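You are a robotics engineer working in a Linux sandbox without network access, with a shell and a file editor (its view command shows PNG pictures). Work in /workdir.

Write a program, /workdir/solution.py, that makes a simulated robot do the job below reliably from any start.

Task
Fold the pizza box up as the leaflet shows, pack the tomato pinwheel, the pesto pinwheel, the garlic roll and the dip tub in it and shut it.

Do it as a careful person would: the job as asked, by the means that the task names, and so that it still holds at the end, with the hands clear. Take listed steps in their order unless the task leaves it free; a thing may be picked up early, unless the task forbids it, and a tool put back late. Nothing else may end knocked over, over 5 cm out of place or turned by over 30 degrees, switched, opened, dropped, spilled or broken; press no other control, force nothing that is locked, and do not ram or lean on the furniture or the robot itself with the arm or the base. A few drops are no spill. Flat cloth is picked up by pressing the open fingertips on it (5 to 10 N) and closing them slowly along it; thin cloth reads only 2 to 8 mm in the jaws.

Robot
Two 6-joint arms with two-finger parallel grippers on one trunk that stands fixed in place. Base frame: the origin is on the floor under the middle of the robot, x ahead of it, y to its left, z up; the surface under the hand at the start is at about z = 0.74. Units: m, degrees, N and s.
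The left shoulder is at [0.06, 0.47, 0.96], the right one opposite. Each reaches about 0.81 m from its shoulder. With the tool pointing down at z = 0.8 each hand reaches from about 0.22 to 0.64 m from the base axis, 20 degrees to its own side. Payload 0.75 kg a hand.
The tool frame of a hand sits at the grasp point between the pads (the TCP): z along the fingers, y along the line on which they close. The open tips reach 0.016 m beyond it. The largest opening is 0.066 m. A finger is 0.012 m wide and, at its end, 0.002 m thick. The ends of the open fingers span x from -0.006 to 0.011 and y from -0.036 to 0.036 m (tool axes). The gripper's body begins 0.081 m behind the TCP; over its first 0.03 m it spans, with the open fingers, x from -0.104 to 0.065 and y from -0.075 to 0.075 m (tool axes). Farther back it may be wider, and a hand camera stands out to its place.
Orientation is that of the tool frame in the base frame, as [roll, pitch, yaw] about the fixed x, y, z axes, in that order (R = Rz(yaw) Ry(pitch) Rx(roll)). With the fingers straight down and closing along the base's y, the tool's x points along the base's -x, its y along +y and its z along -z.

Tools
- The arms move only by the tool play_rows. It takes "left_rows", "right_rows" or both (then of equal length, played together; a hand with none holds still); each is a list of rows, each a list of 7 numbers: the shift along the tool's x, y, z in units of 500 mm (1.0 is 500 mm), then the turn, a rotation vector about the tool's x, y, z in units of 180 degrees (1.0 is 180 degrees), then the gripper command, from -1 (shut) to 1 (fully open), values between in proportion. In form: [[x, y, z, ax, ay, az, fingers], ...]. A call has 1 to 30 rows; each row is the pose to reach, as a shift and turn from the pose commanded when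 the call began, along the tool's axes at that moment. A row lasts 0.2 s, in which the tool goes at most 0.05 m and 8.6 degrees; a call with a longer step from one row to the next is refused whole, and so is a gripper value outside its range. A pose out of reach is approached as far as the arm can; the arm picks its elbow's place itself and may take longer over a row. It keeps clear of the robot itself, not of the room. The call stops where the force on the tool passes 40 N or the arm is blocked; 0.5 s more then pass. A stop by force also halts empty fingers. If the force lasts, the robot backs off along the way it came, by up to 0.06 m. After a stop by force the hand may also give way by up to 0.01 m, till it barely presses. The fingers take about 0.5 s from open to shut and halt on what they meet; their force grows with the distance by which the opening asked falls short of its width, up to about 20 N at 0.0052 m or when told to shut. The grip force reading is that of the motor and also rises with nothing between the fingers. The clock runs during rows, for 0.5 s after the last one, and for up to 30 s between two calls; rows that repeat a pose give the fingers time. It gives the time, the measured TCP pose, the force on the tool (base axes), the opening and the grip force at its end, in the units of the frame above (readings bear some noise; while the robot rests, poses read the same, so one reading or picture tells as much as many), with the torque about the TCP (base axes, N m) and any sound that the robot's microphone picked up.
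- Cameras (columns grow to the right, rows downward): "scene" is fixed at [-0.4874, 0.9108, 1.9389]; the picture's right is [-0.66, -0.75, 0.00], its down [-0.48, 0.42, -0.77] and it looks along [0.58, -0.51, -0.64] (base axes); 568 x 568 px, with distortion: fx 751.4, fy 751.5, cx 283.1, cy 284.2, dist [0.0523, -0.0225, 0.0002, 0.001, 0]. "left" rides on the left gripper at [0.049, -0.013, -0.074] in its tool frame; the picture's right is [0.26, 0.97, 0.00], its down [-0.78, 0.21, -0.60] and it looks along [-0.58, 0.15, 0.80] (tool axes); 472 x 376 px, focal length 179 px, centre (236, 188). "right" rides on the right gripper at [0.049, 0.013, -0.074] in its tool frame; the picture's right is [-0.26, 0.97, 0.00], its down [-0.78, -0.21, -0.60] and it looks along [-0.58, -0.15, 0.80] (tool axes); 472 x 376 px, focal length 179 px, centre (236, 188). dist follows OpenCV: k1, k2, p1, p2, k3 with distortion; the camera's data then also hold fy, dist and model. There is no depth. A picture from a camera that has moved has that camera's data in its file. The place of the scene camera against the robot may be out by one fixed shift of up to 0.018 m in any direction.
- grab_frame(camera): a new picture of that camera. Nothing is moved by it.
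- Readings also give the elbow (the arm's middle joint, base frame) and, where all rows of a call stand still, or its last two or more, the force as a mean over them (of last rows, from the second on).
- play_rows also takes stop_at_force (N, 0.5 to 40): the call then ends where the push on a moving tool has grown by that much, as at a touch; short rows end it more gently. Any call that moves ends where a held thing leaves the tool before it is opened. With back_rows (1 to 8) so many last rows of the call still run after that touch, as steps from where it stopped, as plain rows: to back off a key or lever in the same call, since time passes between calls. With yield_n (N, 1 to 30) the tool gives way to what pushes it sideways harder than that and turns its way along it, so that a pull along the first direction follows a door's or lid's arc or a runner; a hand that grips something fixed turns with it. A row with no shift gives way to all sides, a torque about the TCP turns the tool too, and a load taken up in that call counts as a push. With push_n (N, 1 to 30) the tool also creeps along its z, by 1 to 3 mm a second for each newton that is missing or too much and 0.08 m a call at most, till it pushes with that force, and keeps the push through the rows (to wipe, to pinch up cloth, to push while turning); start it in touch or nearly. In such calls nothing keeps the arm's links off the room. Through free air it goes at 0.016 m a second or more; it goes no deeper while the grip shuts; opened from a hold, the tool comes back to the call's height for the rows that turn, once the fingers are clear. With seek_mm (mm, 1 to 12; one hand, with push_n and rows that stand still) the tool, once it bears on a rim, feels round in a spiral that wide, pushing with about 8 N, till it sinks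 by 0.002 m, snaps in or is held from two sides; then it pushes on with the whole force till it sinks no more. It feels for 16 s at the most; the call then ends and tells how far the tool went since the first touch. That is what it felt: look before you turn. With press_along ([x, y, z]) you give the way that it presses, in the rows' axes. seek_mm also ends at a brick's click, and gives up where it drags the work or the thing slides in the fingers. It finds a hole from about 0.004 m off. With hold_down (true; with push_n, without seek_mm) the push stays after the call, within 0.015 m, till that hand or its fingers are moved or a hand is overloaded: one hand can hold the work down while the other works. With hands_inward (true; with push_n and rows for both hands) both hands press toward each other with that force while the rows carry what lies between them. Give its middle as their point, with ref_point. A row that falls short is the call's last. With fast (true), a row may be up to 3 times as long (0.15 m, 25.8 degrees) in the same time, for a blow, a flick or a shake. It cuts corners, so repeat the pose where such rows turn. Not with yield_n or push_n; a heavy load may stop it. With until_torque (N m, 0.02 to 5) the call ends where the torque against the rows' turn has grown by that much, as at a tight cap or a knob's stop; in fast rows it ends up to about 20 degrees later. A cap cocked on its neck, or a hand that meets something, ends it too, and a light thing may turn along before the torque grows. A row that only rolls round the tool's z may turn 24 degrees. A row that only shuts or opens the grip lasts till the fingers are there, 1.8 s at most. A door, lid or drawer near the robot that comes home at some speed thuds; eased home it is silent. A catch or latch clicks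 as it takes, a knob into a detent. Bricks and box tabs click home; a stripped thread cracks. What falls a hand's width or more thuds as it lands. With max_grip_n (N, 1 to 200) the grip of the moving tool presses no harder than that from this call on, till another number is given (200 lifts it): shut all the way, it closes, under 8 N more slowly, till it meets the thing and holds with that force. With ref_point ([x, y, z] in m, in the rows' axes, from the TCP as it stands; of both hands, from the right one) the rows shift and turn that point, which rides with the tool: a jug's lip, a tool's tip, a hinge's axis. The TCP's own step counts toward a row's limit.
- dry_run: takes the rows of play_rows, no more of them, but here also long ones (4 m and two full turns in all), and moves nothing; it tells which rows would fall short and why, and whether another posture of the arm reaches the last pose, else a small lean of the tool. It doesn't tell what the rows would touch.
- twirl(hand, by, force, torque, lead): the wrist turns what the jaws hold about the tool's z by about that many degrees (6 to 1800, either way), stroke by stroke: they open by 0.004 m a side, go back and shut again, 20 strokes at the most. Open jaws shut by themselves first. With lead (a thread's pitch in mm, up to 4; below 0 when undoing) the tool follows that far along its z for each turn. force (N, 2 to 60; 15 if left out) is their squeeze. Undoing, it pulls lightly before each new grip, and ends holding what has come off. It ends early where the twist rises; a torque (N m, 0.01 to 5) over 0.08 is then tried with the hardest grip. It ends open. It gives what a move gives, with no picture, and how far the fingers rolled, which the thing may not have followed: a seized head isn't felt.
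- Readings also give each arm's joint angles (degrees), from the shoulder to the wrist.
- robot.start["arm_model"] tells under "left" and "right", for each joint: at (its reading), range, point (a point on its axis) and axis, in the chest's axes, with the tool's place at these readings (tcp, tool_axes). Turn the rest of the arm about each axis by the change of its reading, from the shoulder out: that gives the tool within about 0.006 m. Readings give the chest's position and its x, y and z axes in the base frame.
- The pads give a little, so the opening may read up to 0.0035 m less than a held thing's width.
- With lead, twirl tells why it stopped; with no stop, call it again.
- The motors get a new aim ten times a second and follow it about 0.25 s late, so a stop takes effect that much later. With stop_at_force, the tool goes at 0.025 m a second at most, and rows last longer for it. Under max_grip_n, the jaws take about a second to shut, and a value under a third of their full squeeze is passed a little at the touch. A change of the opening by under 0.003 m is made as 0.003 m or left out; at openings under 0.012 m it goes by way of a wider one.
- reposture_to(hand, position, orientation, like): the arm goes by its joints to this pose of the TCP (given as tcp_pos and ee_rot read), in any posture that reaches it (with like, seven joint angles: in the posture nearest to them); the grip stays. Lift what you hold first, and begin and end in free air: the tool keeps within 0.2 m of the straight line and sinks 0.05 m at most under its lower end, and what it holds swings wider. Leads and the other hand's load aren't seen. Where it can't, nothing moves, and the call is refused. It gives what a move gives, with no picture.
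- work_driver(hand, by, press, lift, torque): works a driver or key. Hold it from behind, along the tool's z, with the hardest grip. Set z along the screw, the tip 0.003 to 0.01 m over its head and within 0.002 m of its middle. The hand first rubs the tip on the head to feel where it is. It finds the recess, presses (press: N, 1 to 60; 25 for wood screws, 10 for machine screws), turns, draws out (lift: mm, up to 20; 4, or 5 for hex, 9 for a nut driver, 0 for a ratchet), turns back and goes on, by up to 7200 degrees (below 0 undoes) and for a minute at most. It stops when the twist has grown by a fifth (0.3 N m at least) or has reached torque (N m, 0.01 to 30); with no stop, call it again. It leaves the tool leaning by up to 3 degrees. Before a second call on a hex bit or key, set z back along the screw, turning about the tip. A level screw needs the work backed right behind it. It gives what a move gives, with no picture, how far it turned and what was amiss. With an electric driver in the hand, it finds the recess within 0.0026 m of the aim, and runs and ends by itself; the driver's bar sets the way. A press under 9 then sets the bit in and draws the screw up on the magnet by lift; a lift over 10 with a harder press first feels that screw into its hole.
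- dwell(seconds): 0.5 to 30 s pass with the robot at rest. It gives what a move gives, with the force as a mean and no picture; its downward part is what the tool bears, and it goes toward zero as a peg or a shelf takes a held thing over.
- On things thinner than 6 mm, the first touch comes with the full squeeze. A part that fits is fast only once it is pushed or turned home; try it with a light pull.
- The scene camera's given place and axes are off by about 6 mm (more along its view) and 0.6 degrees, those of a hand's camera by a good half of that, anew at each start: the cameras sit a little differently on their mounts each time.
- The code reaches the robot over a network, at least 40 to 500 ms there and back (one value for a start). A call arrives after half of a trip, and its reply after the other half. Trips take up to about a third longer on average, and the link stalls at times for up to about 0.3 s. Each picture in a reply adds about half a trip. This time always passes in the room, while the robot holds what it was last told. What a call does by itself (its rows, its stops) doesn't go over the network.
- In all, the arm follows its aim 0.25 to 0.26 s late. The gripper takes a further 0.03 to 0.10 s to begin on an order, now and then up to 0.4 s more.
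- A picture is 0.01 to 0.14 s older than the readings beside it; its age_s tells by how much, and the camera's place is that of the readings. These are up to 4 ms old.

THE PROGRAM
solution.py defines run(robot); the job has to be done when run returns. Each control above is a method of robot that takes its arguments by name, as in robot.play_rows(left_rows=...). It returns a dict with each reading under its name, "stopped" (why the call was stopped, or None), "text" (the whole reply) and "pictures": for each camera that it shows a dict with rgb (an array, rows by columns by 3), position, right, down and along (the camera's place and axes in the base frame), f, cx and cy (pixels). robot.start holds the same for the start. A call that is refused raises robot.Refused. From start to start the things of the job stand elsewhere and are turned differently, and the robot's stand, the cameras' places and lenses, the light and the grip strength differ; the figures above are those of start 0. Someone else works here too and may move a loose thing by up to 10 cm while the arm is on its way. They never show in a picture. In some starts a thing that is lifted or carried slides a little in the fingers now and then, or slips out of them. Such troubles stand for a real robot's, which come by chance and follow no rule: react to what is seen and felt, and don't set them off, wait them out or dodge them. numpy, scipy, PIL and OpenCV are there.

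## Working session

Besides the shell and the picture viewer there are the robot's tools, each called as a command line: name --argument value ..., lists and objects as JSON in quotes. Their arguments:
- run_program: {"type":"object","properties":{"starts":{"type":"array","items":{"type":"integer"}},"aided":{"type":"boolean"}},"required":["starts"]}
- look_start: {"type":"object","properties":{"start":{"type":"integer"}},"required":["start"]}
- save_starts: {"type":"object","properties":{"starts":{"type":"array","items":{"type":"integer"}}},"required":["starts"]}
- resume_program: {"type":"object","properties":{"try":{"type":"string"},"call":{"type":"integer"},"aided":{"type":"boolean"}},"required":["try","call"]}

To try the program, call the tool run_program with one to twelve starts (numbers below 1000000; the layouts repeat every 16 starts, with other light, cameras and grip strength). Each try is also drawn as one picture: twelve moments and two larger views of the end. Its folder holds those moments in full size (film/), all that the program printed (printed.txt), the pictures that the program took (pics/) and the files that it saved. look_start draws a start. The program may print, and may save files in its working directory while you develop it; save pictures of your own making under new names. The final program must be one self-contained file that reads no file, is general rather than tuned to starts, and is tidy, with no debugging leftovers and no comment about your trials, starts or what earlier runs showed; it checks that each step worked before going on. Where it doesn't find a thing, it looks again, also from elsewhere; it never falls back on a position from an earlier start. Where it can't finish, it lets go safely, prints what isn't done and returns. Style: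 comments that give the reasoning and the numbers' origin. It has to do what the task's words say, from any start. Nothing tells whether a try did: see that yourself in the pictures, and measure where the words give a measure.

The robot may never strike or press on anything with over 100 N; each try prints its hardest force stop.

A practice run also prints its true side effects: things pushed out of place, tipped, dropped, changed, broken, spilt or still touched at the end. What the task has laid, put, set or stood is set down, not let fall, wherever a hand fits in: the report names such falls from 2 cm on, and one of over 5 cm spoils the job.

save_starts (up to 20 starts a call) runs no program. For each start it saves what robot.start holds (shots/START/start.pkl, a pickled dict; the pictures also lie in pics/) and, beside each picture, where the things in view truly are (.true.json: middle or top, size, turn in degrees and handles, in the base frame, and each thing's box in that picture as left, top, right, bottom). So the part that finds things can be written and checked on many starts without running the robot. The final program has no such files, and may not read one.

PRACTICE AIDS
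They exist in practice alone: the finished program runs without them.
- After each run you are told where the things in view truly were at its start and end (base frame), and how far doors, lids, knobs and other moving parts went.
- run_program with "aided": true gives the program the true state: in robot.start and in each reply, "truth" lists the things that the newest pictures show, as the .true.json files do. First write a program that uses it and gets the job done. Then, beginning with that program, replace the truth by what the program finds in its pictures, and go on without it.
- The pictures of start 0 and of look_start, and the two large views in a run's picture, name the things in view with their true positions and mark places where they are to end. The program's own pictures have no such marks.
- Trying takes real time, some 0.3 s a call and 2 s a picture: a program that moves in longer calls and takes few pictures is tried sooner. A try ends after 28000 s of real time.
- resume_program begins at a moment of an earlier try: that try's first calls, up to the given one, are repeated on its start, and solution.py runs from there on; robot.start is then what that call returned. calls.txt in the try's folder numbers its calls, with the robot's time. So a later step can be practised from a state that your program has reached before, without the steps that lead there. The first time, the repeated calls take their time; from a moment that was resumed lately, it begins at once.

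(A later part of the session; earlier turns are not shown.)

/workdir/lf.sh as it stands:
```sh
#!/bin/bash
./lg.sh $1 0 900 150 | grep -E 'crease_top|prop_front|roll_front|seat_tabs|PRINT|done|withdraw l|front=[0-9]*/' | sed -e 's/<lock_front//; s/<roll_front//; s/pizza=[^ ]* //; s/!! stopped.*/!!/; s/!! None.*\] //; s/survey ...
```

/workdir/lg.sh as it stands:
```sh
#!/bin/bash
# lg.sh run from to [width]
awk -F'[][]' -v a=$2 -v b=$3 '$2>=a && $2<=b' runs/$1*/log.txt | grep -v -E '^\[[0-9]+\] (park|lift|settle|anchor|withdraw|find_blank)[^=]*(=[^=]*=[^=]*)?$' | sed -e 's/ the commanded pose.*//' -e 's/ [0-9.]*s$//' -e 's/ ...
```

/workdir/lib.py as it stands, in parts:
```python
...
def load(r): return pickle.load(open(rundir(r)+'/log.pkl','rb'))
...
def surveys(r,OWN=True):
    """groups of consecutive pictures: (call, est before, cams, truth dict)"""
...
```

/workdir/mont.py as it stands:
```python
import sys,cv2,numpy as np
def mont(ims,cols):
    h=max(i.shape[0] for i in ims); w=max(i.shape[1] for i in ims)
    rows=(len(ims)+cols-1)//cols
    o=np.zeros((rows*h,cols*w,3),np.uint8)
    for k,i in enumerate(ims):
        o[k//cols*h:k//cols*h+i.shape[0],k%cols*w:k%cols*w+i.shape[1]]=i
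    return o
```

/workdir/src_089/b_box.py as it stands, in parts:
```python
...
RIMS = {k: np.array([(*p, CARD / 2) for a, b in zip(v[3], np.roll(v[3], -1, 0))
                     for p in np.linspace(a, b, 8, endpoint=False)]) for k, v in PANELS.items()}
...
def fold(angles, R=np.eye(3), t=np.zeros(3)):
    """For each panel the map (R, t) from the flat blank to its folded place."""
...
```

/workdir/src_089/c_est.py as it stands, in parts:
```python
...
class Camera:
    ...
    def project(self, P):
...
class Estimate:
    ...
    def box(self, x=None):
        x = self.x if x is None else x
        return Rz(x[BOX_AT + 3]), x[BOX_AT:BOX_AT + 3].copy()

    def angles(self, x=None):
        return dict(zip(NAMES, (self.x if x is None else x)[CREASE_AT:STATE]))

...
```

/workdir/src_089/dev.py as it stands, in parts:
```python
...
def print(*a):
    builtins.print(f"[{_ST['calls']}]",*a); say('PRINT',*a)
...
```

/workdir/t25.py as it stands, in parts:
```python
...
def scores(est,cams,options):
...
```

run_program --starts '[3010,3013,3017,3018,3019,3020]' --aided true

```text
start 3010: the program ran to its end; ended at 1445 s after 599 calls; force stops 0; side effects: none; picture: runs/100_start3010/film.png
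truly, at the start (base frame, m): pizza box middle [0.409, -0.041, 0.741], turned -171.0 degrees; tomato pinwheel middle [0.348, 0.283, 0.764], turned -73.0 degrees; pizza box inside top [0.409, -0.042, 0.743], turned -171.0 degrees; pesto pinwheel middle [0.42, 0.333, 0.764], turned 57.0 degrees; garlic roll middle [0.465, 0.257, 0.767], turned -103.0 degrees; dip tub middle [0.536, 0.307, 0.767], turned -103.0 degrees; pizza box right front ear middle [0.286, 0.053, 0.741], turned to -0.0 degrees (shut 90.0, open 0.0); pizza box right side middle [0.303, -0.058, 0.741], turned to 0.0 degrees (shut 90.0, open 0.0); pizza box front wall middle [0.391, 0.07, 0.741], turned to -0.0 degrees (shut 90.0, open 0.0); pizza box wall top middle [0.386, 0.098, 0.741], turned to -0.0 degrees (shut 90.0, open 0.0); pizza box inner wall middle [0.382, 0.125, 0.741], turned to 0.0 degrees (shut 90.0, open 0.0); pizza box right back ear middle [0.321, -0.167, 0.741], turned to 0.0 degrees (shut 90.0, open 0.0); pizza box left front ear middle [0.496, 0.087, 0.741], turned to -0.0 degrees (shut 90.0, open 0.0); pizza box back wall middle [0.426, -0.151, 0.741], turned to -0.0 degrees (shut 90.0, open 0.0); pizza box left side middle [0.514, -0.024, 0.741], turned to 0.0 degrees (shut 90.0, open 0.0); serving board middle [0.441, 0.295, 0.746], turned -103.0 degrees
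truly, at the end (base frame, m): pizza box middle [0.389, -0.027, 0.741], turned -175.0 degrees; serving board middle [0.441, 0.295, 0.746], turned -103.0 degrees; pizza box back wall middle [0.397, -0.114, 0.767], turned to 88.1 degrees (shut 90.0, open 0.0); pizza box wall top middle [0.382, 0.056, 0.792], turned to 86.1 degrees (shut 90.0, open 0.0); pizza box front wall middle [0.381, 0.06, 0.767], turned to 89.4 degrees (shut 90.0, open 0.0); pizza box right lid wing middle [0.316, -0.037, 0.771], turned to 98.3 degrees (shut 90.0, open 0.0); pizza box inner wall middle [0.382, 0.053, 0.767], turned to 93.1 degrees (shut 90.0, open 0.0); pizza box right side middle [0.308, -0.034, 0.767], turned to 89.4 degrees (shut 90.0, open 0.0); pizza box lid middle [0.39, -0.033, 0.79], turned to 92.6 degrees (shut 90.0, open 0.0)
truly, parts that move: pizza box right front ear turns from 90 (shut) to 0 (open) degrees: -0 at the start, -19.5 to 155.9 on the way, 89.6 at the end; pizza box right side turns from 90 (shut) to 0 (open) degrees: 0 at the start, -3.4 to 143.4 on the way, 89.4 at the end; pizza box front wall turns from 90 (shut) to 0 (open) degrees: -0 at the start, -0 to 91.1 on the way, 89.4 at the end; pizza box wall top turns from 90 (shut) to 0 (open) degrees: -0 at the start, -0.1 to 97.7 on the way, 86.1 at the end; pizza box inner wall turns from 90 (shut) to 0 (open) degrees: 0 at the start, 0 to 110.8 on the way, 93.1 at the end; pizza box right back ear turns from 90 (shut) to 0 (open) degrees: 0 at the start, -19.5 to 172 on the way, 91.7 at the end; pizza box left front ear turns from 90 (shut) to 0 (open) degrees: -0 at the start, -4.8 to 152 on the way, 89.6 at the end; pizza box back wall turns from 90 (shut) to 0 (open) degrees: -0 at the start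, -1.6 to 90.7 on the way, 88.1 at the end
[15] finding the blank: FUZZ find_blank<find_blank 4/4
[88] the far side: FUZZ settle<crease<sweep_side 2/2
[104] the near side: FUZZ near_side 24/25
[166] the far back ear: FUZZ turn_ear<back_ear 5/11
[209] the near front ear: FUZZ turn_ear<front_ear 17/18
[294] floating the lid: FUZZ get_under<float_lid 6/11
[320] the near wing: FUZZ lid_flap 6/11
[370] the far wing: FUZZ crease<lid_flap 1/9
[434] packing the tomato pinwheel: FUZZ pack 5/8
[470] packing the pesto pinwheel: FUZZ pack 27/27
[503] packing the garlic roll: FUZZ pack<<module> 1/2
[533] packing the dip tub: FUZZ pack 7/8
[599] The box is folded, packed and shut.

start 3013: the program ran to its end; ended at 1108 s after 565 calls; force stops 0; side effects: none; picture: runs/100_start3013/film.png
truly, at the start (base frame, m): pizza box middle [0.449, -0.02, 0.741], turned -170.0 degrees; tomato pinwheel middle [0.366, 0.259, 0.764], turned -57.0 degrees; pizza box inside top [0.449, -0.022, 0.743], turned -170.0 degrees; pesto pinwheel middle [0.423, 0.325, 0.764], turned 73.0 degrees; garlic roll middle [0.486, 0.264, 0.767], turned -87.0 degrees; dip tub middle [0.541, 0.331, 0.767], turned -87.0 degrees; serving board middle [0.453, 0.295, 0.746], turned -87.0 degrees; pizza box right side middle [0.344, -0.039, 0.741], turned to 0.0 degrees (shut 90.0, open 0.0); pizza box right back ear middle [0.364, -0.149, 0.741], turned to 0.0 degrees (shut 90.0, open 0.0); pizza box right front ear middle [0.324, 0.071, 0.741], turned to -0.0 degrees (shut 90.0, open 0.0); pizza box back wall middle [0.469, -0.13, 0.741], turned to -0.0 degrees (shut 90.0, open 0.0); pizza box front wall middle [0.429, 0.09, 0.741], turned to -0.0 degrees (shut 90.0, open 0.0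); pizza box wall top middle [0.424, 0.118, 0.741], turned to -0.0 degrees (shut 90.0, open 0.0); pizza box inner wall middle [0.419, 0.145, 0.741], turned to 0.0 degrees (shut 90.0, open 0.0); pizza box right lid wing middle [0.393, -0.255, 0.741], turned to 0.0 degrees (shut 90.0, open 0.0); pizza box left side middle [0.554, -0.001, 0.741], turned to 0.0 degrees (shut 90.0, open 0.0)
truly, at the end (base frame, m): pizza box middle [0.38, -0.04, 0.741], turned -177.0 degrees; serving board middle [0.453, 0.295, 0.746], turned -87.0 degrees; pizza box back wall middle [0.385, -0.127, 0.767], turned to 88.4 degrees (shut 90.0, open 0.0); pizza box right lid wing middle [0.306, -0.048, 0.77], turned to 96.8 degrees (shut 90.0, open 0.0); pizza box right side middle [0.299, -0.044, 0.767], turned to 89.9 degrees (shut 90.0, open 0.0); pizza box lid middle [0.38, -0.046, 0.789], turned to 93.1 degrees (shut 90.0, open 0.0); pizza box wall top middle [0.375, 0.044, 0.792], turned to 88.9 degrees (shut 90.0, open 0.0); pizza box front wall middle [0.375, 0.047, 0.767], turned to 89.4 degrees (shut 90.0, open 0.0); pizza box inner wall middle [0.376, 0.04, 0.767], turned to 90.3 degrees (shut 90.0, open 0.0); pizza box lid flap middle [0.376, 0.036, 0.767], turned to 86.8 degrees (shut 90.0, open 0.0); pizza box left side middle [0.462, -0.035, 0.767], turned to 89.6 degrees (shut 90.0, open 0.0)
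truly, parts that move: pizza box right side turns from 90 (shut) to 0 (open) degrees: 0 at the start, -8 to 143.9 on the way, 89.9 at the end; pizza box right back ear turns from 90 (shut) to 0 (open) degrees: 0 at the start, -19.6 to 172 on the way, 92.9 at the end; pizza box right front ear turns from 90 (shut) to 0 (open) degrees: -0 at the start, -19.6 to 155.8 on the way, 89.6 at the end; pizza box back wall turns from 90 (shut) to 0 (open) degrees: -0 at the start, -2.7 to 90.8 on the way, 88.4 at the end; pizza box front wall turns from 90 (shut) to 0 (open) degrees: -0 at the start, -0 to 90.9 on the way, 89.4 at the end; pizza box wall top turns from 90 (shut) to 0 (open) degrees: -0 at the start, -0.1 to 97.5 on the way, 88.9 at the end; pizza box inner wall turns from 90 (shut) to 0 (open) degrees: 0 at the start, -0.1 to 110.7 on the way, 90.3 at the end; pizza box right lid wing turns from 90 (shut) to 0 (open) degrees: 0 at the start, 0 to 172 on the way, 96.8 at the end
[102] the near side: FUZZ settle<crease<sweep_side 1/2
[118] the near back ear: FUZZ carry<back_ear 7/9
[154] the far back ear: FUZZ squeeze_ear<back_ear 9/11
[208] raising the front wall: FUZZ get_under<raise_front 8/10
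[267] floating the lid: FUZZ pinch<grip_front<float_lid 6/12
[308] the near wing: FUZZ lift<crease<lid_flap 5/6
[325] the far wing: FUZZ let_go<lid_flap 10/10
[369] the flap: FUZZ park<lid_flap 4/15
[407] packing the pesto pinwheel: FUZZ pack 7/26
[441] packing the garlic roll: FUZZ pack 4/7
[462] packing the dip tub: FUZZ seek_food<pack 1/6
[516] shutting the lid: FUZZ tuck<<genexpr><shut 1/6
[565] The box is folded, packed and shut.

start 3017: the program ran to its end; ended at 1291 s after 620 calls; force stops 0; side effects: none; picture: runs/100_start3017/film.png
truly, at the start (base frame, m): pizza box middle [0.394, -0.04, 0.741], turned 166.0 degrees; tomato pinwheel middle [0.487, 0.24, 0.764], turned -57.0 degrees; pizza box inside top [0.393, -0.042, 0.743], turned 166.0 degrees; pesto pinwheel middle [0.543, 0.307, 0.764], turned 73.0 degrees; garlic roll middle [0.607, 0.247, 0.767], turned -87.0 degrees; dip tub middle [0.661, 0.314, 0.767], turned -87.0 degrees; pizza box right side middle [0.29, -0.014, 0.741], turned to -0.0 degrees (shut 90.0, open 0.0); pizza box back wall middle [0.366, -0.148, 0.741], turned to -0.0 degrees (shut 90.0, open 0.0); pizza box right back ear middle [0.263, -0.122, 0.741], turned to 0.0 degrees (shut 90.0, open 0.0); pizza box front wall middle [0.421, 0.068, 0.741], turned to -0.0 degrees (shut 90.0, open 0.0); pizza box left side middle [0.497, -0.066, 0.741], turned to -0.0 degrees (shut 90.0, open 0.0); pizza box right front ear middle [0.318, 0.095, 0.741], turned to -0.0 degrees (shut 90.0, open 0.0); pizza box inner wall middle [0.435, 0.123, 0.741], turned to -0.0 degrees (shut 90.0, open 0.0); pizza box left back ear middle [0.469, -0.174, 0.741], turned to 0.0 degrees (shut 90.0, open 0.0); serving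 board middle [0.573, 0.277, 0.746], turned -87.0 degrees; pizza box wall top middle [0.428, 0.096, 0.741], turned to -0.0 degrees (shut 90.0, open 0.0)
truly, at the end (base frame, m): pizza box middle [0.391, -0.032, 0.741], turned -175.0 degrees; tomato pinwheel middle [0.428, -0.065, 0.755], turned -68.0 degrees; pizza box inside top [0.392, -0.034, 0.743], turned -175.0 degrees; pesto pinwheel middle [0.365, -0.066, 0.755], turned 150.0 degrees; garlic roll middle [0.42, -0.002, 0.758], turned -104.0 degrees; dip tub middle [0.362, -0.011, 0.758], turned -108.0 degrees; pizza box lid flap middle [0.406, -0.198, 0.95], turned to 38.8 degrees (shut 90.0, open 0.0); pizza box right lid wing middle [0.329, -0.169, 0.863], turned to 97.1 degrees (shut 90.0, open 0.0); pizza box lid middle [0.405, -0.18, 0.854], turned to 27.9 degrees (shut 90.0, open 0.0); pizza box left lid wing middle [0.477, -0.156, 0.863], turned to 96.9 degrees (shut 90.0, open 0.0); pizza box right back ear middle [0.345, -0.119, 0.767], turned to 91.1 degrees (shut 90.0, open 0.0); pizza box back wall middle [0.401, -0.137, 0.759], turned to 43.8 degrees (shut 90.0, open 0.0); serving board middle [0.573, 0.277, 0.746], turned -87.0 degrees; pizza box left back ear middle [0.452, -0.108, 0.767], turned to 93.8 degrees (shut 90.0, open 0.0); pizza box wall top middle [0.384, 0.051, 0.792], turned to 88.8 degrees (shut 90.0, open 0.0); pizza box front wall middle [0.384, 0.054, 0.767], turned to 89.4 degrees (shut 90.0, open 0.0)
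truly, parts that move: pizza box right side turns from 90 (shut) to 0 (open) degrees: -0 at the start, -4.7 to 142.6 on the way, 89.1 at the end; pizza box back wall turns from 90 (shut) to 0 (open) degrees: -0 at the start, -0.8 to 90.6 on the way, 43.8 at the end; pizza box right back ear turns from 90 (shut) to 0 (open) degrees: 0 at the start, -16.9 to 172 on the way, 91.1 at the end; pizza box front wall turns from 90 (shut) to 0 (open) degrees: -0 at the start, -1.6 to 91.3 on the way, 89.4 at the end; pizza box left side turns from 90 (shut) to 0 (open) degrees: -0 at the start, -0 to 139.8 on the way, 89.1 at the end; pizza box right front ear turns from 90 (shut) to 0 (open) degrees: -0 at the start, -16.9 to 155.8 on the way, 89.6 at the end; pizza box inner wall turns from 90 (shut) to 0 (open) degrees: -0 at the start, -0 to 110.9 on the way, 90.3 at the end; pizza box left back ear turns from 90 (shut) to 0 (open) degrees: 0 at the start, -10.4 to 172 on the way, 93.8 at the end
[54] the far side: FUZZ drag<far_side 10/23
[160] the far back ear: FUZZ turn_ear<back_ear 31/32
[170] the far back ear: the box has been moved
[180] the far back ear: left hand out of reach, approached as far as the arm can
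[213] the near front ear: FUZZ upright<front_ear 1/2
[239] the far front ear: FUZZ turn_ear<front_ear 13/16
[268] raising the front wall: FUZZ get_under<raise_front 3/10
[351] the near wing: FUZZ pin<lid_flap 1/8
[419] the flap: FUZZ settle<crease<lid_flap 2/2
[453] packing the pesto pinwheel: FUZZ pack<<module> 4/4
[484] packing the garlic roll: FUZZ pack<<module> 1/4
[548] shutting the lid: FUZZ tuck<<genexpr><shut 2/9
[572] shutting the lid: the back doesn't rise
[594] shutting the lid: the back doesn't rise
[616] shutting the lid: the back doesn't rise
[620] Not done: shutting the lid

start 3018: the program ran to its end; ended at 1382 s after 652 calls; force stops 2, the hardest at 52 N; side effects: none; picture: runs/100_start3018/film.png
truly, at the start (base frame, m): pizza box middle [0.412, -0.052, 0.741], turned -162.0 degrees; tomato pinwheel middle [0.396, 0.335, 0.764], turned -83.0 degrees; pizza box inside top [0.412, -0.053, 0.743], turned -162.0 degrees; pesto pinwheel middle [0.476, 0.371, 0.764], turned 47.0 degrees; garlic roll middle [0.507, 0.289, 0.767], turned -113.0 degrees; dip tub middle [0.585, 0.325, 0.767], turned -113.0 degrees; pizza box right front ear middle [0.276, 0.023, 0.741], turned to -0.0 degrees (shut 90.0, open 0.0); pizza box front wall middle [0.378, 0.055, 0.741], turned to -0.0 degrees (shut 90.0, open 0.0); pizza box right side middle [0.31, -0.084, 0.741], turned to 0.0 degrees (shut 90.0, open 0.0); pizza box wall top middle [0.369, 0.082, 0.741], turned to -0.0 degrees (shut 90.0, open 0.0); pizza box inner wall middle [0.361, 0.108, 0.741], turned to 0.0 degrees (shut 90.0, open 0.0); pizza box left front ear middle [0.479, 0.088, 0.741], turned to -0.0 degrees (shut 90.0, open 0.0); pizza box right back ear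 middle [0.344, -0.19, 0.741], turned to 0.0 degrees (shut 90.0, open 0.0); pizza box left side middle [0.513, -0.019, 0.741], turned to 0.0 degrees (shut 90.0, open 0.0); pizza box back wall middle [0.446, -0.158, 0.741], turned to -0.0 degrees (shut 90.0, open 0.0); serving board middle [0.49, 0.33, 0.746], turned -113.0 degrees
truly, at the end (base frame, m): pizza box middle [0.392, -0.028, 0.741], turned -176.0 degrees; serving board middle [0.49, 0.33, 0.746], turned -113.0 degrees; pizza box back wall middle [0.398, -0.116, 0.767], turned to 87.7 degrees (shut 90.0, open 0.0); pizza box wall top middle [0.386, 0.055, 0.792], turned to 87.0 degrees (shut 90.0, open 0.0); pizza box front wall middle [0.386, 0.058, 0.767], turned to 89.4 degrees (shut 90.0, open 0.0); pizza box right lid wing middle [0.318, -0.037, 0.771], turned to 97.5 degrees (shut 90.0, open 0.0); pizza box inner wall middle [0.387, 0.051, 0.767], turned to 92.2 degrees (shut 90.0, open 0.0); pizza box right side middle [0.31, -0.034, 0.767], turned to 89.5 degrees (shut 90.0, open 0.0); pizza box lid middle [0.392, -0.035, 0.79], turned to 93.2 degrees (shut 90.0, open 0.0)
truly, parts that move: pizza box right front ear turns from 90 (shut) to 0 (open) degrees: -0 at the start, -21.3 to 157.2 on the way, 89.6 at the end; pizza box front wall turns from 90 (shut) to 0 (open) degrees: -0 at the start, -0.3 to 91 on the way, 89.4 at the end; pizza box right side turns from 90 (shut) to 0 (open) degrees: 0 at the start, -6.7 to 144.3 on the way, 89.5 at the end; pizza box wall top turns from 90 (shut) to 0 (open) degrees: -0 at the start, -0.2 to 98 on the way, 87 at the end; pizza box inner wall turns from 90 (shut) to 0 (open) degrees: 0 at the start, -0.1 to 113.9 on the way, 92.2 at the end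; pizza box left front ear turns from 90 (shut) to 0 (open) degrees: -0 at the start, -10.4 to 149.1 on the way, 89.6 at the end; pizza box right back ear turns from 90 (shut) to 0 (open) degrees: 0 at the start, -21.3 to 172 on the way, 91.4 at the end; pizza box left side turns from 90 (shut) to 0 (open) degrees: 0 at the start, 0 to 139.9 on the way, 89.5 at the end
[34] finding the blank: FUZZ find_blank<find_blank 2/15
[111] the far side: FUZZ pin<sweep_side<far_side 4/10
[183] the near back ear: FUZZ pinch<grip_side<back_ear 1/27
[236] the near front ear: FUZZ turn_ear<front_ear 2/32
[265] the far front ear: FUZZ turn_ear<front_ear 12/18
[307] locking the front wall: FUZZ crease_top<lock_front 5/5
[357] floating the lid: FUZZ pitch<float_lid 4/4
[470] packing the pesto pinwheel: FUZZ pack 8/9
[543] shutting the lid: FUZZ raise_lid<shut 3/8
[567] shutting the lid: stopped in row 5 (right hand): the force on the tool passed its limit at 40 N (the readings are from after the stop); the commanded pose is now the measured one
[590] shutting the lid: stopped in row 16 (right hand): the force on the tool passed its limit at 52 N (the readings are from after the stop); the commanded pose is now the measured one
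[652] The box is folded, packed and shut.

start 3019: the program ran to its end; ended at 771 s after 335 calls; force stops 0; side effects: pizza box lid is still touched; pizza box right dust is still touched; picture: runs/100_start3019/film.png
truly, at the start (base frame, m): pizza box middle [0.499, -0.012, 0.741], turned 167.0 degrees; tomato pinwheel middle [0.391, 0.284, 0.764], turned -73.0 degrees; pizza box inside top [0.498, -0.014, 0.743], turned 167.0 degrees; pesto pinwheel middle [0.464, 0.333, 0.764], turned 57.0 degrees; garlic roll middle [0.508, 0.257, 0.767], turned -103.0 degrees; dip tub middle [0.579, 0.307, 0.767], turned -103.0 degrees; pizza box right side middle [0.395, 0.011, 0.741], turned to 0.0 degrees (shut 90.0, open 0.0); pizza box right back ear middle [0.371, -0.098, 0.741], turned to 0.0 degrees (shut 90.0, open 0.0); pizza box right front ear middle [0.419, 0.121, 0.741], turned to -0.0 degrees (shut 90.0, open 0.0); pizza box right lid wing middle [0.356, -0.207, 0.741], turned to 0.0 degrees (shut 90.0, open 0.0); pizza box back wall middle [0.474, -0.121, 0.741], turned to -0.0 degrees (shut 90.0, open 0.0); serving board middle [0.484, 0.296, 0.746], turned -103.0 degrees; pizza box front wall middle [0.523, 0.097, 0.741], turned to -0.0 degrees (shut 90.0, open 0.0); pizza box wall top middle [0.529, 0.125, 0.741], turned to -0.0 degrees (shut 90.0, open 0.0); pizza box lid middle [0.451, -0.225, 0.741], turned to 0.0 degrees (shut 90.0, open 0.0); pizza box inner wall middle [0.535, 0.152, 0.741], turned to 0.0 degrees (shut 90.0, open 0.0)
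truly, at the end (base frame, m): pizza box middle [0.437, 0.062, 0.755], turned 177.0 degrees; tomato pinwheel middle [0.391, 0.284, 0.764], turned -73.0 degrees; pizza box inside top [0.436, 0.06, 0.756], turned 177.0 degrees; pesto pinwheel middle [0.464, 0.333, 0.764], turned 57.0 degrees; garlic roll middle [0.508, 0.257, 0.767], turned -103.0 degrees; dip tub middle [0.579, 0.307, 0.767], turned -103.0 degrees; pizza box right lid wing middle [0.361, -0.155, 0.755], turned to 136.6 degrees (shut 90.0, open 0.0); pizza box lid middle [0.424, -0.155, 0.741], turned to -0.0 degrees (shut 90.0, open 0.0); pizza box lid flap middle [0.418, -0.257, 0.742], turned to 1.4 degrees (shut 90.0, open 0.0); pizza box left lid wing middle [0.52, -0.164, 0.742], turned to 1.5 degrees (shut 90.0, open 0.0); pizza box back wall middle [0.43, -0.049, 0.741], turned to 8.7 degrees (shut 90.0, open 0.0); pizza box right back ear middle [0.378, -0.02, 0.767], turned to 92.6 degrees (shut 90.0, open 0.0); pizza box left back ear middle [0.485, -0.026, 0.767], turned to 92.9 degrees (shut 90.0, open 0.0); pizza box right side middle [0.355, 0.063, 0.779], turned to 89.5 degrees (shut 90.0, open 0.0); pizza box left side middle [0.518, 0.053, 0.779], turned to 89.9 degrees (shut 90.0, open 0.0); pizza box inner wall middle [0.441, 0.137, 0.791], turned to 88.1 degrees (shut 90.0, open 0.0)
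truly, parts that move: pizza box right side turns from 90 (shut) to 0 (open) degrees: 0 at the start, -7.2 to 144.2 on the way, 89.5 at the end; pizza box right back ear turns from 90 (shut) to 0 (open) degrees: 0 at the start, -22.9 to 172 on the way, 92.6 at the end; pizza box right front ear turns from 90 (shut) to 0 (open) degrees: -0 at the start, -22.9 to 156.5 on the way, 89.6 at the end; pizza box right lid wing turns from 90 (shut) to 0 (open) degrees: 0 at the start, 0 to 136.6 on the way, 136.6 at the end; pizza box back wall turns from 90 (shut) to 0 (open) degrees: -0 at the start, -1.6 to 11.3 on the way, 8.7 at the end; pizza box front wall turns from 90 (shut) to 0 (open) degrees: -0 at the start, -0 to 90.8 on the way, 89.4 at the end; pizza box wall top turns from 90 (shut) to 0 (open) degrees: -0 at the start, -0 to 98 on the way, 91.1 at the end; pizza box lid turns from 90 (shut) to 0 (open) degrees: 0 at the start, -2.8 to 14.1 on the way, -0 at the end
[72] the far side: FUZZ far_side 10/10
[125] the near side: FUZZ settle<crease<sweep_side 1/2
[148] the near back ear: FUZZ turn_ear<back_ear 10/11
[187] the far back ear: FUZZ let_go<back_ear 9/10
[230] the far front ear: FUZZ turn_ear<front_ear 1/11
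[295] floating the lid: FUZZ pinch<grip_front<float_lid 12/12
[331] the near wing: FUZZ settle<crease<lid_flap 2/2
[331] the near wing: it found no way there; nothing moved
[331] the near wing: it found no way there; nothing moved
[331] the near wing: it found no way there; nothing moved
[331] Not done: the near wing, the far wing, the flap, packing the tomato pinwheel, packing the pesto pinwheel, packing the garlic roll, packing the dip tub, shutting the lid

start 3020: the program ran to its end; ended at 1240 s after 613 calls; force stops 0; side effects: none; picture: runs/100_start3020/film.png
truly, at the start (base frame, m): pizza box middle [0.436, -0.01, 0.741], turned 170.0 degrees; tomato pinwheel middle [0.328, 0.251, 0.764], turned -59.0 degrees; pizza box inside top [0.436, -0.012, 0.743], turned 170.0 degrees; pesto pinwheel middle [0.387, 0.316, 0.764], turned 71.0 degrees; garlic roll middle [0.448, 0.253, 0.767], turned -89.0 degrees; dip tub middle [0.505, 0.317, 0.767], turned -89.0 degrees; pizza box right side middle [0.331, 0.009, 0.741], turned to 0.0 degrees (shut 90.0, open 0.0); pizza box right back ear middle [0.312, -0.101, 0.741], turned to 0.0 degrees (shut 90.0, open 0.0); pizza box right front ear middle [0.351, 0.119, 0.741], turned to -0.0 degrees (shut 90.0, open 0.0); pizza box back wall middle [0.416, -0.12, 0.741], turned to -0.0 degrees (shut 90.0, open 0.0); pizza box front wall middle [0.456, 0.1, 0.741], turned to -0.0 degrees (shut 90.0, open 0.0); pizza box wall top middle [0.461, 0.128, 0.741], turned to -0.0 degrees (shut 90.0, open 0.0); pizza box inner wall middle [0.465, 0.155, 0.741], turned to 0.0 degrees (shut 90.0, open 0.0); pizza box left side middle [0.541, -0.029, 0.741], turned to 0.0 degrees (shut 90.0, open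 0.0); pizza box left back ear middle [0.521, -0.138, 0.741], turned to 0.0 degrees (shut 90.0, open 0.0); pizza box right lid wing middle [0.302, -0.211, 0.741], turned to 0.0 degrees (shut 90.0, open 0.0)
truly, at the end (base frame, m): pizza box middle [0.388, -0.044, 0.741], turned -177.0 degrees; serving board middle [0.415, 0.284, 0.746], turned -89.0 degrees; pizza box back wall middle [0.393, -0.132, 0.767], turned to 87.4 degrees (shut 90.0, open 0.0); pizza box right lid wing middle [0.314, -0.052, 0.774], turned to 96.3 degrees (shut 90.0, open 0.0); pizza box lid middle [0.389, -0.052, 0.793], turned to 91.2 degrees (shut 90.0, open 0.0); pizza box right side middle [0.307, -0.049, 0.767], turned to 89.3 degrees (shut 90.0, open 0.0); pizza box wall top middle [0.384, 0.039, 0.792], turned to 89.0 degrees (shut 90.0, open 0.0); pizza box front wall middle [0.383, 0.042, 0.767], turned to 89.4 degrees (shut 90.0, open 0.0); pizza box inner wall middle [0.384, 0.035, 0.767], turned to 90.1 degrees (shut 90.0, open 0.0); pizza box lid flap middle [0.384, 0.031, 0.775], turned to 88.2 degrees (shut 90.0, open 0.0)
truly, parts that move: pizza box right side turns from 90 (shut) to 0 (open) degrees: 0 at the start, -3.6 to 142.4 on the way, 89.3 at the end; pizza box right back ear turns from 90 (shut) to 0 (open) degrees: 0 at the start, -16.5 to 172 on the way, 89.4 at the end; pizza box right front ear turns from 90 (shut) to 0 (open) degrees: -0 at the start, -16.5 to 155.1 on the way, 89.6 at the end; pizza box back wall turns from 90 (shut) to 0 (open) degrees: -0 at the start, -0.7 to 90.6 on the way, 87.4 at the end; pizza box front wall turns from 90 (shut) to 0 (open) degrees: -0 at the start, -0 to 91.3 on the way, 89.4 at the end; pizza box wall top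 turns from 90 (shut) to 0 (open) degrees: -0 at the start, -0.3 to 96.2 on the way, 89 at the end; pizza box inner wall turns from 90 (shut) to 0 (open) degrees: 0 at the start, 0 to 106 on the way, 90.1 at the end; pizza box left side turns from 90 (shut) to 0 (open) degrees: 0 at the start, 0 to 138.7 on the way, 89.3 at the end
[13] finding the blank: FUZZ park<find_blank<find_blank 8/17
[116] the near side: FUZZ pinch<grip_side<near_side 1/3
[159] the near back ear: FUZZ pinch<grip_side<back_ear 4/12
[211] the near front ear: FUZZ turn_ear<front_ear 2/11
[238] the far front ear: FUZZ turn_ear<front_ear 14/17
[269] raising the front wall: FUZZ raise_front 23/30
[299] locking the front wall: FUZZ carry<lock_front 5/8
[349] floating the lid: FUZZ float_lid 10/20
[403] the far wing: FUZZ let_go<lid_flap 7/10
[467] packing the tomato pinwheel: FUZZ pack 5/12
[564] shutting the lid: FUZZ tuck<<genexpr><shut 1/3
[613] The box is folded, packed and shut.
```

```bash
cd /workdir && ./lg.sh 100_start3017 170 186 150; echo; ./lg.sh 100_start3017 540 572 190; echo; ./lg.sh 100_start3018 538 625 190 | grep -v "pinch\|carry\|upright"
```

```text
[170]    survey est [425.   -9.3 -13. ] err [ 3.  -0.3 -0. ] far=82/73 fbe=48/86 near=70/74 nfe=0/-4 nbe=89/93
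[170] PRINT the far back ear: the box has been moved
[175] pinch<grip_side l22 w=37.8 F=8  
[178]    survey est [424.8  -9.2 -13. ] err [ 2.8 -0.2 -0. ] far=81/73 fbe=48/86 near=70/74 nfe=0/-4 nbe=89/93
[179] pinch<grip_side l12 w=1.8 F=8 near=70 
[180] carry<grip_side l12 w=1.8 F=9 pizza=[375,-32,742,5] 
[180] PRINT the far back ear: left hand out of reach, approached as far as the arm can

[540] raise_lid<shut r11 w=50.0 F=7 pizza=[399,-25,741,5] flap=62 lid=-7 
[541] raise_lid<shut r29 w=50.0 F=8 back=88 flap=51 lid=12 
[544]    survey est [401.4 -25.5   4.4] err [ 2.4 -0.5  0.4] back=91/88 flap=55/51 fw=93/97 nbe=90/93 nw=101/97
[545] raise_lid<shut r8 w=50.1 F=28 pizza=[404,-19,741,3] back=91 lid=34 
[546] raise_lid<shut r19 w=63.1 F=12 back=75 flap=22 lid=57 
[547] raise_lid<shut l17 w=16.1 F=10 pizza=[398,-16,741,6] back=82 fbe=94 flap=38 lid=51 
[548] tuck<<genexpr> r2 w=65.9 F=5 back=86 
[548] PRINT shutting the lid: FUZZ tuck<<genexpr><shut 2/9
[550] withdraw l14 w=36.1 F=5 lid=47 
[552] withdraw r12 w=65.9 F=6 back=68 lid=39 
[553] park<withdraw r15 w=65.9 F=8 lid=28 
[554] park<withdraw l16 w=65.9 F=7 back=44 
[557]    survey est [400.6 -14.4   5.8] err [ 2.6  1.6 -0.2] back=50/44 lid=21/28 flap=54/39 fw=93/97 nw=100/97
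[560]    survey est [400.6 -14.3   5.8] err [ 2.6  1.7 -0.2] back=49/44 lid=21/28 flap=52/39 fw=93/97
[561] pinch<grip_side l23 w=37.9 F=9  
[564]    survey est [400.5 -14.4   5.9] err [ 2.5  1.6 -0.1] back=49/44 lid=22/28 flap=51/39 fw=93/97
[565] pinch<grip_side l12 w=1.8 F=11  
[566] carry<raise_lid l5 w=1.8 F=11 pizza=[396,-34,741,5] 
[567] upright<raise_lid l2 w=1.8 F=12  
[568] raise_lid<shut r15 w=50.0 F=8 
[569] raise_lid<shut r17 w=50.0 F=9 back=75 lid=41 
[572]    survey est [393.3  25.    0.7] err [ 0.3 57.  -4.3] back=52/76 lid=52/41 flap=49/39 fw=93/97
[572] PRINT shutting the lid: the back doesn't rise

[538] raise_lid<shut r11 w=49.9 F=7  
[539] raise_lid<shut r29 w=49.9 F=8 back=89 lid=12 
[542]    survey est [393.4 -31.9   3.8] err [-3.6 -3.9 -1.2] fbe=91/94 fw=87/91
[543] raise_lid<shut r3 w=49.9 F=8 lid=21 
[543] PRINT shutting the lid: FUZZ raise_lid<shut 3/8
[545] withdraw l13 w=21.8 F=5 pizza=[395,-2,741,5] lid=13 
[546] anchor<withdraw back=87 
[547] withdraw r4 w=65.9 F=10 back=79 
[548] park<withdraw r15 w=65.9 F=7 back=38 lid=6 
[552]    survey est [390.8  -4.7   3.9] err [-3.2 -2.7 -1.1] back=15/38 lid=45/6 fw=87/91
[555]    survey est [390.8  -4.1   4.1] err [-3.2 -2.1 -0.9] back=16/38 lid=41/6 flap=-10/62 fw=87/91
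[559]    survey est [390.9  -4.3   4.1] err [-3.1 -2.3 -0.9] back=16/38 lid=41/6 flap=-10/62 fw=87/91
[563] let_go<raise_lid l10 w=25.9 F=5  
[564] raise_lid<shut l14 w=49.9 F=5  
[565] raise_lid<shut l4 w=49.9 F=8 pizza=[398,-35,741,5] 
[566] raise_lid<shut r20 w=49.9 F=33 pizza=[405,-27,752,6] back=6 flap=88 lid=53 
[567] raise_lid<shut r26 w=49.9 F=3 pizza=[407,-30,741,6] back=20 lid=34 !! stopped in row 5 (right hand): the force on the tool passed its limit at 40 N (the readings are from after the sto
[567] PRINT shutting the lid: stopped in row 5 (right hand): the force on the tool passed its limit at 40 N (the readings are from after the stop);
[571] withdraw r12 w=65.9 F=5 back=33 flap=62 lid=26 
[572] park<withdraw r15 w=65.9 F=6 lid=22 
[573] park<withdraw l16 w=65.9 F=7 back=22 
[576]    survey est [403.4 -32.4   5.1] err [-3.6 -2.4 -0.9] back=15/22 lid=35/22 flap=-8/62 fw=87/91
[579]    survey est [403.5 -32.6   5.1] err [-3.5 -2.6 -0.9] back=16/22 lid=33/22 fw=87/91
[583]    survey est [403.5 -32.7   5.1] err [-3.5 -2.7 -0.9] back=16/22 lid=32/22 fw=87/91
[587] let_go<raise_lid l10 w=25.9 F=5  
[588] raise_lid<shut l14 w=49.9 F=4  
[589] raise_lid<shut l4 w=49.9 F=9 pizza=[400,-35,741,5] 
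[590] raise_lid<shut r20 w=49.9 F=9 pizza=[438,-17,742,5] flap=72 lid=39 !! stopped in row 16 (right hand): the force on the tool passed its limit at 52 N (the readings are from after the st
[590] PRINT shutting the lid: stopped in row 16 (right hand): the force on the tool passed its limit at 52 N (the readings are from after the stop);
[592] withdraw l13 w=65.9 F=5 pizza=[437,-11,741,4] back=8 flap=66 lid=29 
[594] withdraw r9 w=65.9 F=5 flap=62 lid=21 
[595] park<withdraw r11 w=65.9 F=7 back=11 
[599]    survey est [432.7 -14.3   3.4] err [-4.3 -3.3 -0.6] back=16/11 lid=14/21 fw=87/91
[602]    survey est [432.8 -14.3   3.4] err [-4.2 -3.3 -0.6] back=15/11 lid=16/21 fw=87/91
[606]    survey est [432.8 -14.5   3.4] err [-4.2 -3.5 -0.6] back=14/11 lid=16/21 fw=87/91
[610] square_ears<raise_lid r17 w=65.9 F=8  
[613]    survey est [395.3 -32.1   4.8] err [-3.7 -3.1 -0.2] fw=87/91
[614] square_ears<raise_lid r14 w=65.9 F=9 nbe=108 fbe=108 
[615] square_ears<raise_lid r10 w=65.9 F=6 nbe=93 fbe=94 
[616] raise_lid<shut r24 w=49.9 F=3 pizza=[397,-29,742,5] 
[619]    survey est [394.7 -32.1   4.7] err [-2.3 -3.1 -0.3] fbe=91/94 fw=87/91
[620] raise_lid<shut r11 w=49.9 F=7  
[621] raise_lid<shut r30 w=49.9 F=8 back=65 lid=42 
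[622] raise_lid<shut r2 w=49.9 F=8 back=70 lid=45 
[625]    survey est [392.4 -32.4   3.9] err [-4.6 -3.4 -1.1] back=90/70 lid=15/45 fbe=91/94 fw=87/91
```

```bash
cd /workdir && for d in runs/0[89][0-9]* runs/100*; do [ -f $d/log.txt ] && grep -E "raise_lid<shut r(8|19|18|17|20) .*lid=" $d/log.txt | head -2 | sed -E 's/raise_lid<shut//; s/pizza=[^ ]* //; s/w=[0-9.]* //' | cut -c1-60 | tr '\n' '|' | sed "s|^|${d#runs/} |" | grep . ; done | cut -c1-130; cat > t38.py <<'EOF'
from lib import *
from t25 import scores
st=((88,91),(85,80),(88,68),(52,52),(52,25),(30,5),(8,0),(12,60),(12,110))
ims=[]
for r,call in (('100_start3018',550),('100_start3017',570)):
  for c,est,cams,T in surveys(r):
    if c==call:
        st2=((T['back']['now'],T['lid']['now']),)+st
        S=scores(est,cams[:3],[{'back':b,'lid':l} for b,l in st2]); print(r,c,st2[0]); print((S-S[0]).round().T, (S-S[0]).sum(1).round())
        for cam in cams[:3]:
            e=next(e for e in load(r) if e['call']>=c and 'jpg' in e and cam.name in e['pictures']); im=cv2.imdecode(e['jpg'],1).copy()
            for n,(R,t) in fold({**est.angles(),'back':st2[0][0],'lid':st2[0][1]},*est.box()).items(): cv2.polylines(im,[cam.project(RIMS[n]@R.T+t).astype(np.int32)],1,(0,255,0))
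            if cam.name=='scene': im=im[130:430,130:506]; im=cv2.resize(im,(472,376))
            ims.append(im)
cv2.imwrite('v/a.png',np.vstack([np.hstack(ims[:3]),np.hstack(ims[3:])])[...,::-1])
EOF
python3 t38.py
```

```text
090_start1202 [374]  r8 F=8 lid=42 |
090_start1209 [390]  r8 F=10 lid=42 |
090_start1210 [385]  r8 F=10 lid=42 |
090_start1211 [388]  r8 F=8 lid=42 |
090_start2004 [405]  r8 F=8 lid=43 |
097_start3002 [541]  r8 F=10 lid=42 |[564]  r18 F=8 back=83 lid=31 |
097_start3003 [576]  r8 F=9 lid=42 |
097_start3005 [563]  r8 F=8 lid=41 |
097_start3006 [582]  r8 F=8 lid=41 |
099_start3011 [529]  r8 F=9 lid=43 |[556]  r19 F=7 back=90 lid=40 |
099_start3012 [530]  r8 F=9 lid=42 |
099_start3014 [578]  r8 F=10 lid=43 |
099_start3015 [538]  r8 F=10 dipt=[358,-3,758,0] lid=42 |
099_start3016 [577]  r8 F=9 lid=42 |
100_start3010 [573]  r8 F=9 lid=42 |
100_start3013 [507]  r8 F=10 lid=42 |[540]  r18 F=10 back=90 lid=43 |
100_start3017 [545]  r8 F=28 tomat=[438,-51,755,0] pesto=[376,-51,755,0] g|[546]  r19 F=12 back=75 flap=22 lid=57 |
100_start3018 [566]  r20 F=33 tomat=[440,-62,761,0] pesto=[378,-64,761,0] |[590]  r20 F=9 tomat=[472,-51,755,0] pesto=[410,-52,755
100_start3020 [553]  r8 F=9 lid=42 |[588]  r19 F=13 back=90 lid=56 |
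100_start3018 550 (37.9, 6.0)
[[     0. -18579. -18760. -16647.  -1986.  -2946.  -1468. -11290.    581.  -8703.]
 [     0. -28529. -29441. -26329.  -6328.  -8828.  -3151. -17422.  -1120. -11602.]
 [     0.  -8502.  -7428.  -7453. -16482. -16583. -10724. -27508.  -4433.  -6612.]] [     0. -55610. -55629. -50429. -24796. -28357. -15344. -56220.  -4971. -26917.]
100_start3017 570 (75.7, 41.2)
[[     0.  -8955.  -8714.  -8948.  -5791.  -7909. -11072. -11721.  -9046.  -2737.]
 [     0.  -2258.  -1833.   -415.  -1446.  -2249.  -2249.  -2249.  -2249.  -1297.]
 [     0. -22984. -19365. -16809.  -8468. -23025. -23097. -23097. -23025.  -6461.]] [     0. -34197. -29913. -26172. -15705. -33183. -36419. -37067. -34320. -10495.]
```

View /workdir/v/a.png

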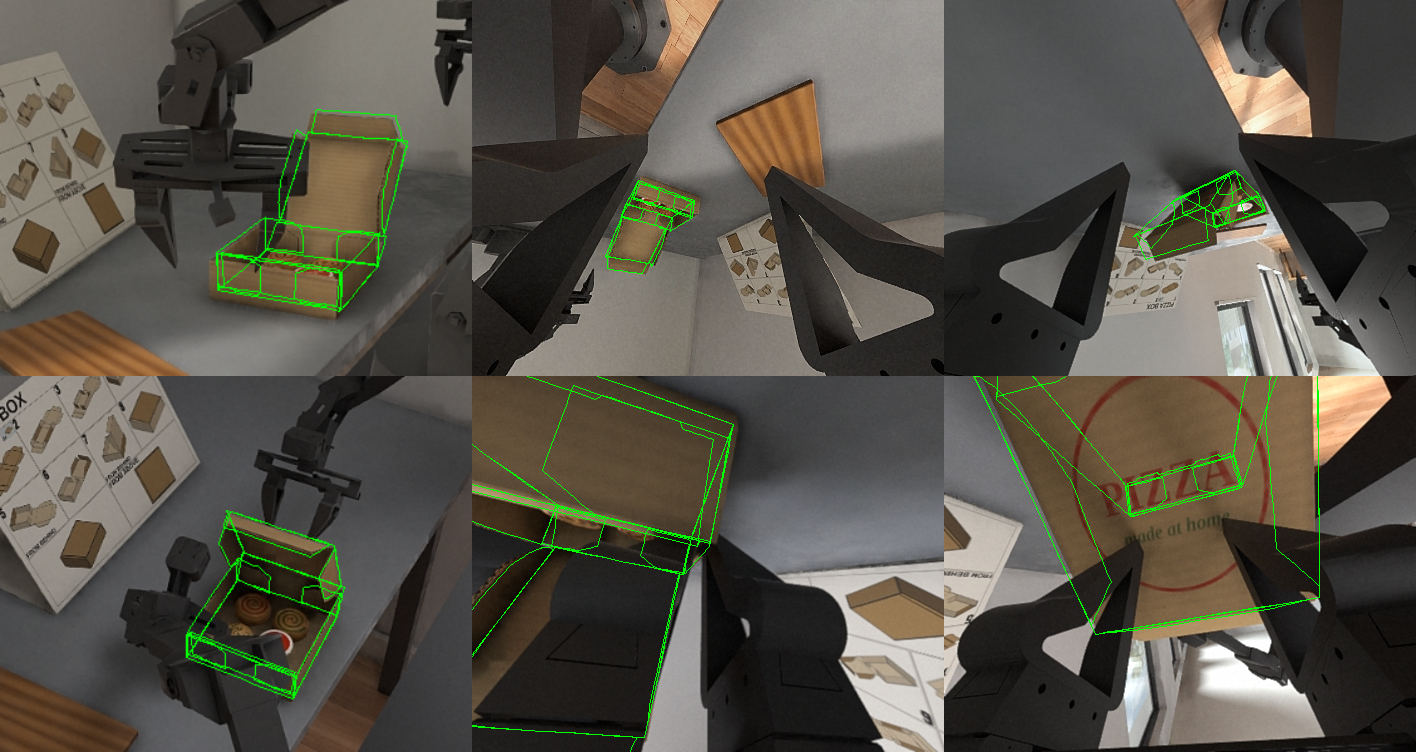

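```bash
cd /workdir && ./lg.sh 100_start3017 520 546 250 | cut -c1-200; ./lg.sh 100_start3013 494 508 150; cat pv.py
```

```text
[520] pack l2 w=55.4 F=11 
[521] pack l8 w=65.9 F=6 pizza=[417,83,741,-12] 
[522] == done packing the dip tub t 1106.1 front=89 top=89 inner=90 back=8 flap=51 far=90 ffe=90 fbe=95 fw=97 near=89 nfe=90 nbe=92 nw=97
[523] pinch<grip_side l15 w=39.1 F=4  
[526]    survey est [423.2  77.8 -12.7] err [ 6.2 -5.2 -0.7] flap=55/51 fw=93/97 nw=101/97
[527] pinch<grip_side l12 w=2.0 F=12 pizza=[423,83,741,-14] 
[528] carry<raise_lid l15 w=1.8 F=12 pizza=[392,-29,741,4] 
[529] upright<raise_lid l2 w=1.8 F=15  
[530] square_ears<raise_lid r17 w=65.9 F=9  
[533]    survey est [395.8 -28.6   4.4] err [2.8 0.4 0.4] flap=55/51 fw=93/97 nw=101/97
[534] square_ears<raise_lid r14 w=65.9 F=10 nbe=111 fbe=109 
[535] square_ears<raise_lid r10 w=65.9 F=5 nbe=93 fbe=96 
[536] raise_lid<shut r18 w=50.0 F=4  
[539]    survey est [395.9 -28.4   4.4] err [2.9 1.6 0.4] flap=55/51 fw=93/97 nbe=90/93 nw=101/97
[540] raise_lid<shut r11 w=50.0 F=7 pizza=[399,-25,741,5] flap=62 lid=-7 
[541] raise_lid<shut r29 w=50.0 F=8 back=88 flap=51 lid=12 
[544]    survey est [401.4 -25.5   4.4] err [ 2.4 -0.5  0.4] back=91/88 flap=55/51 fw=93/97 nbe=90/93 nw=101/97
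[545] raise_lid<shut r8 w=50.1 F=28 pizza=[404,-19,741,3] back=91 lid=34 
[546] raise_lid<shut r19 w=63.1 F=12 back=75 flap=22 lid=57 
[495]    survey est [395.  -32.    4.9] err [ 0.   2.  -0.1] fw=92/96 nw=110/97
[496] square_ears<raise_lid r14 w=66.0 F=10 nbe=109 fbe=108 
[497] square_ears<raise_lid r10 w=66.0 F=5 nbe=93 fbe=98 
[498] raise_lid<shut r18 w=50.1 F=3  
[501]    survey est [394.8 -32.1   4.9] err [ 0.8  1.9 -0.1] fbe=93/98 fw=92/96 nw=111/97
[502] raise_lid<shut r11 w=50.1 F=8  
[503] raise_lid<shut r29 w=50.1 F=10 back=91 lid=10 
[506]    survey est [394.1 -31.9   5. ] err [ 1.1  2.1 -0. ] fbe=93/98 fw=92/96 nw=112/97
[507] raise_lid<shut r8 w=49.8 F=10 lid=42 
[508] raise_lid<shut r19 w=65.4 F=6  
"pv.py RUN call... : the program's pictures at these calls"
import sys,pickle,glob,cv2,numpy as np
from mont import mont
L={e['call']:e for e in pickle.load(open(glob.glob(f'runs/{sys.argv[1]}*')[0]+'/log.pkl','rb'))}
ims=[]
for c in map(int,sys.argv[2:]):
    e=L[c]
    if 'jpg' not in e: print(c,'no picture'); continue
    im=cv2.imdecode(e['jpg'],1)[...,::-1].copy()
    if im.shape[0]>500: im=cv2.resize(im[60:360,150:527],(472,376))
    cv2.putText(im,str(c),(5,20),0,0.7,(0,255,255),2); ims.append(im)
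cv2.imwrite('v/pv.png',mont(ims,min(3,len(ims))))
```

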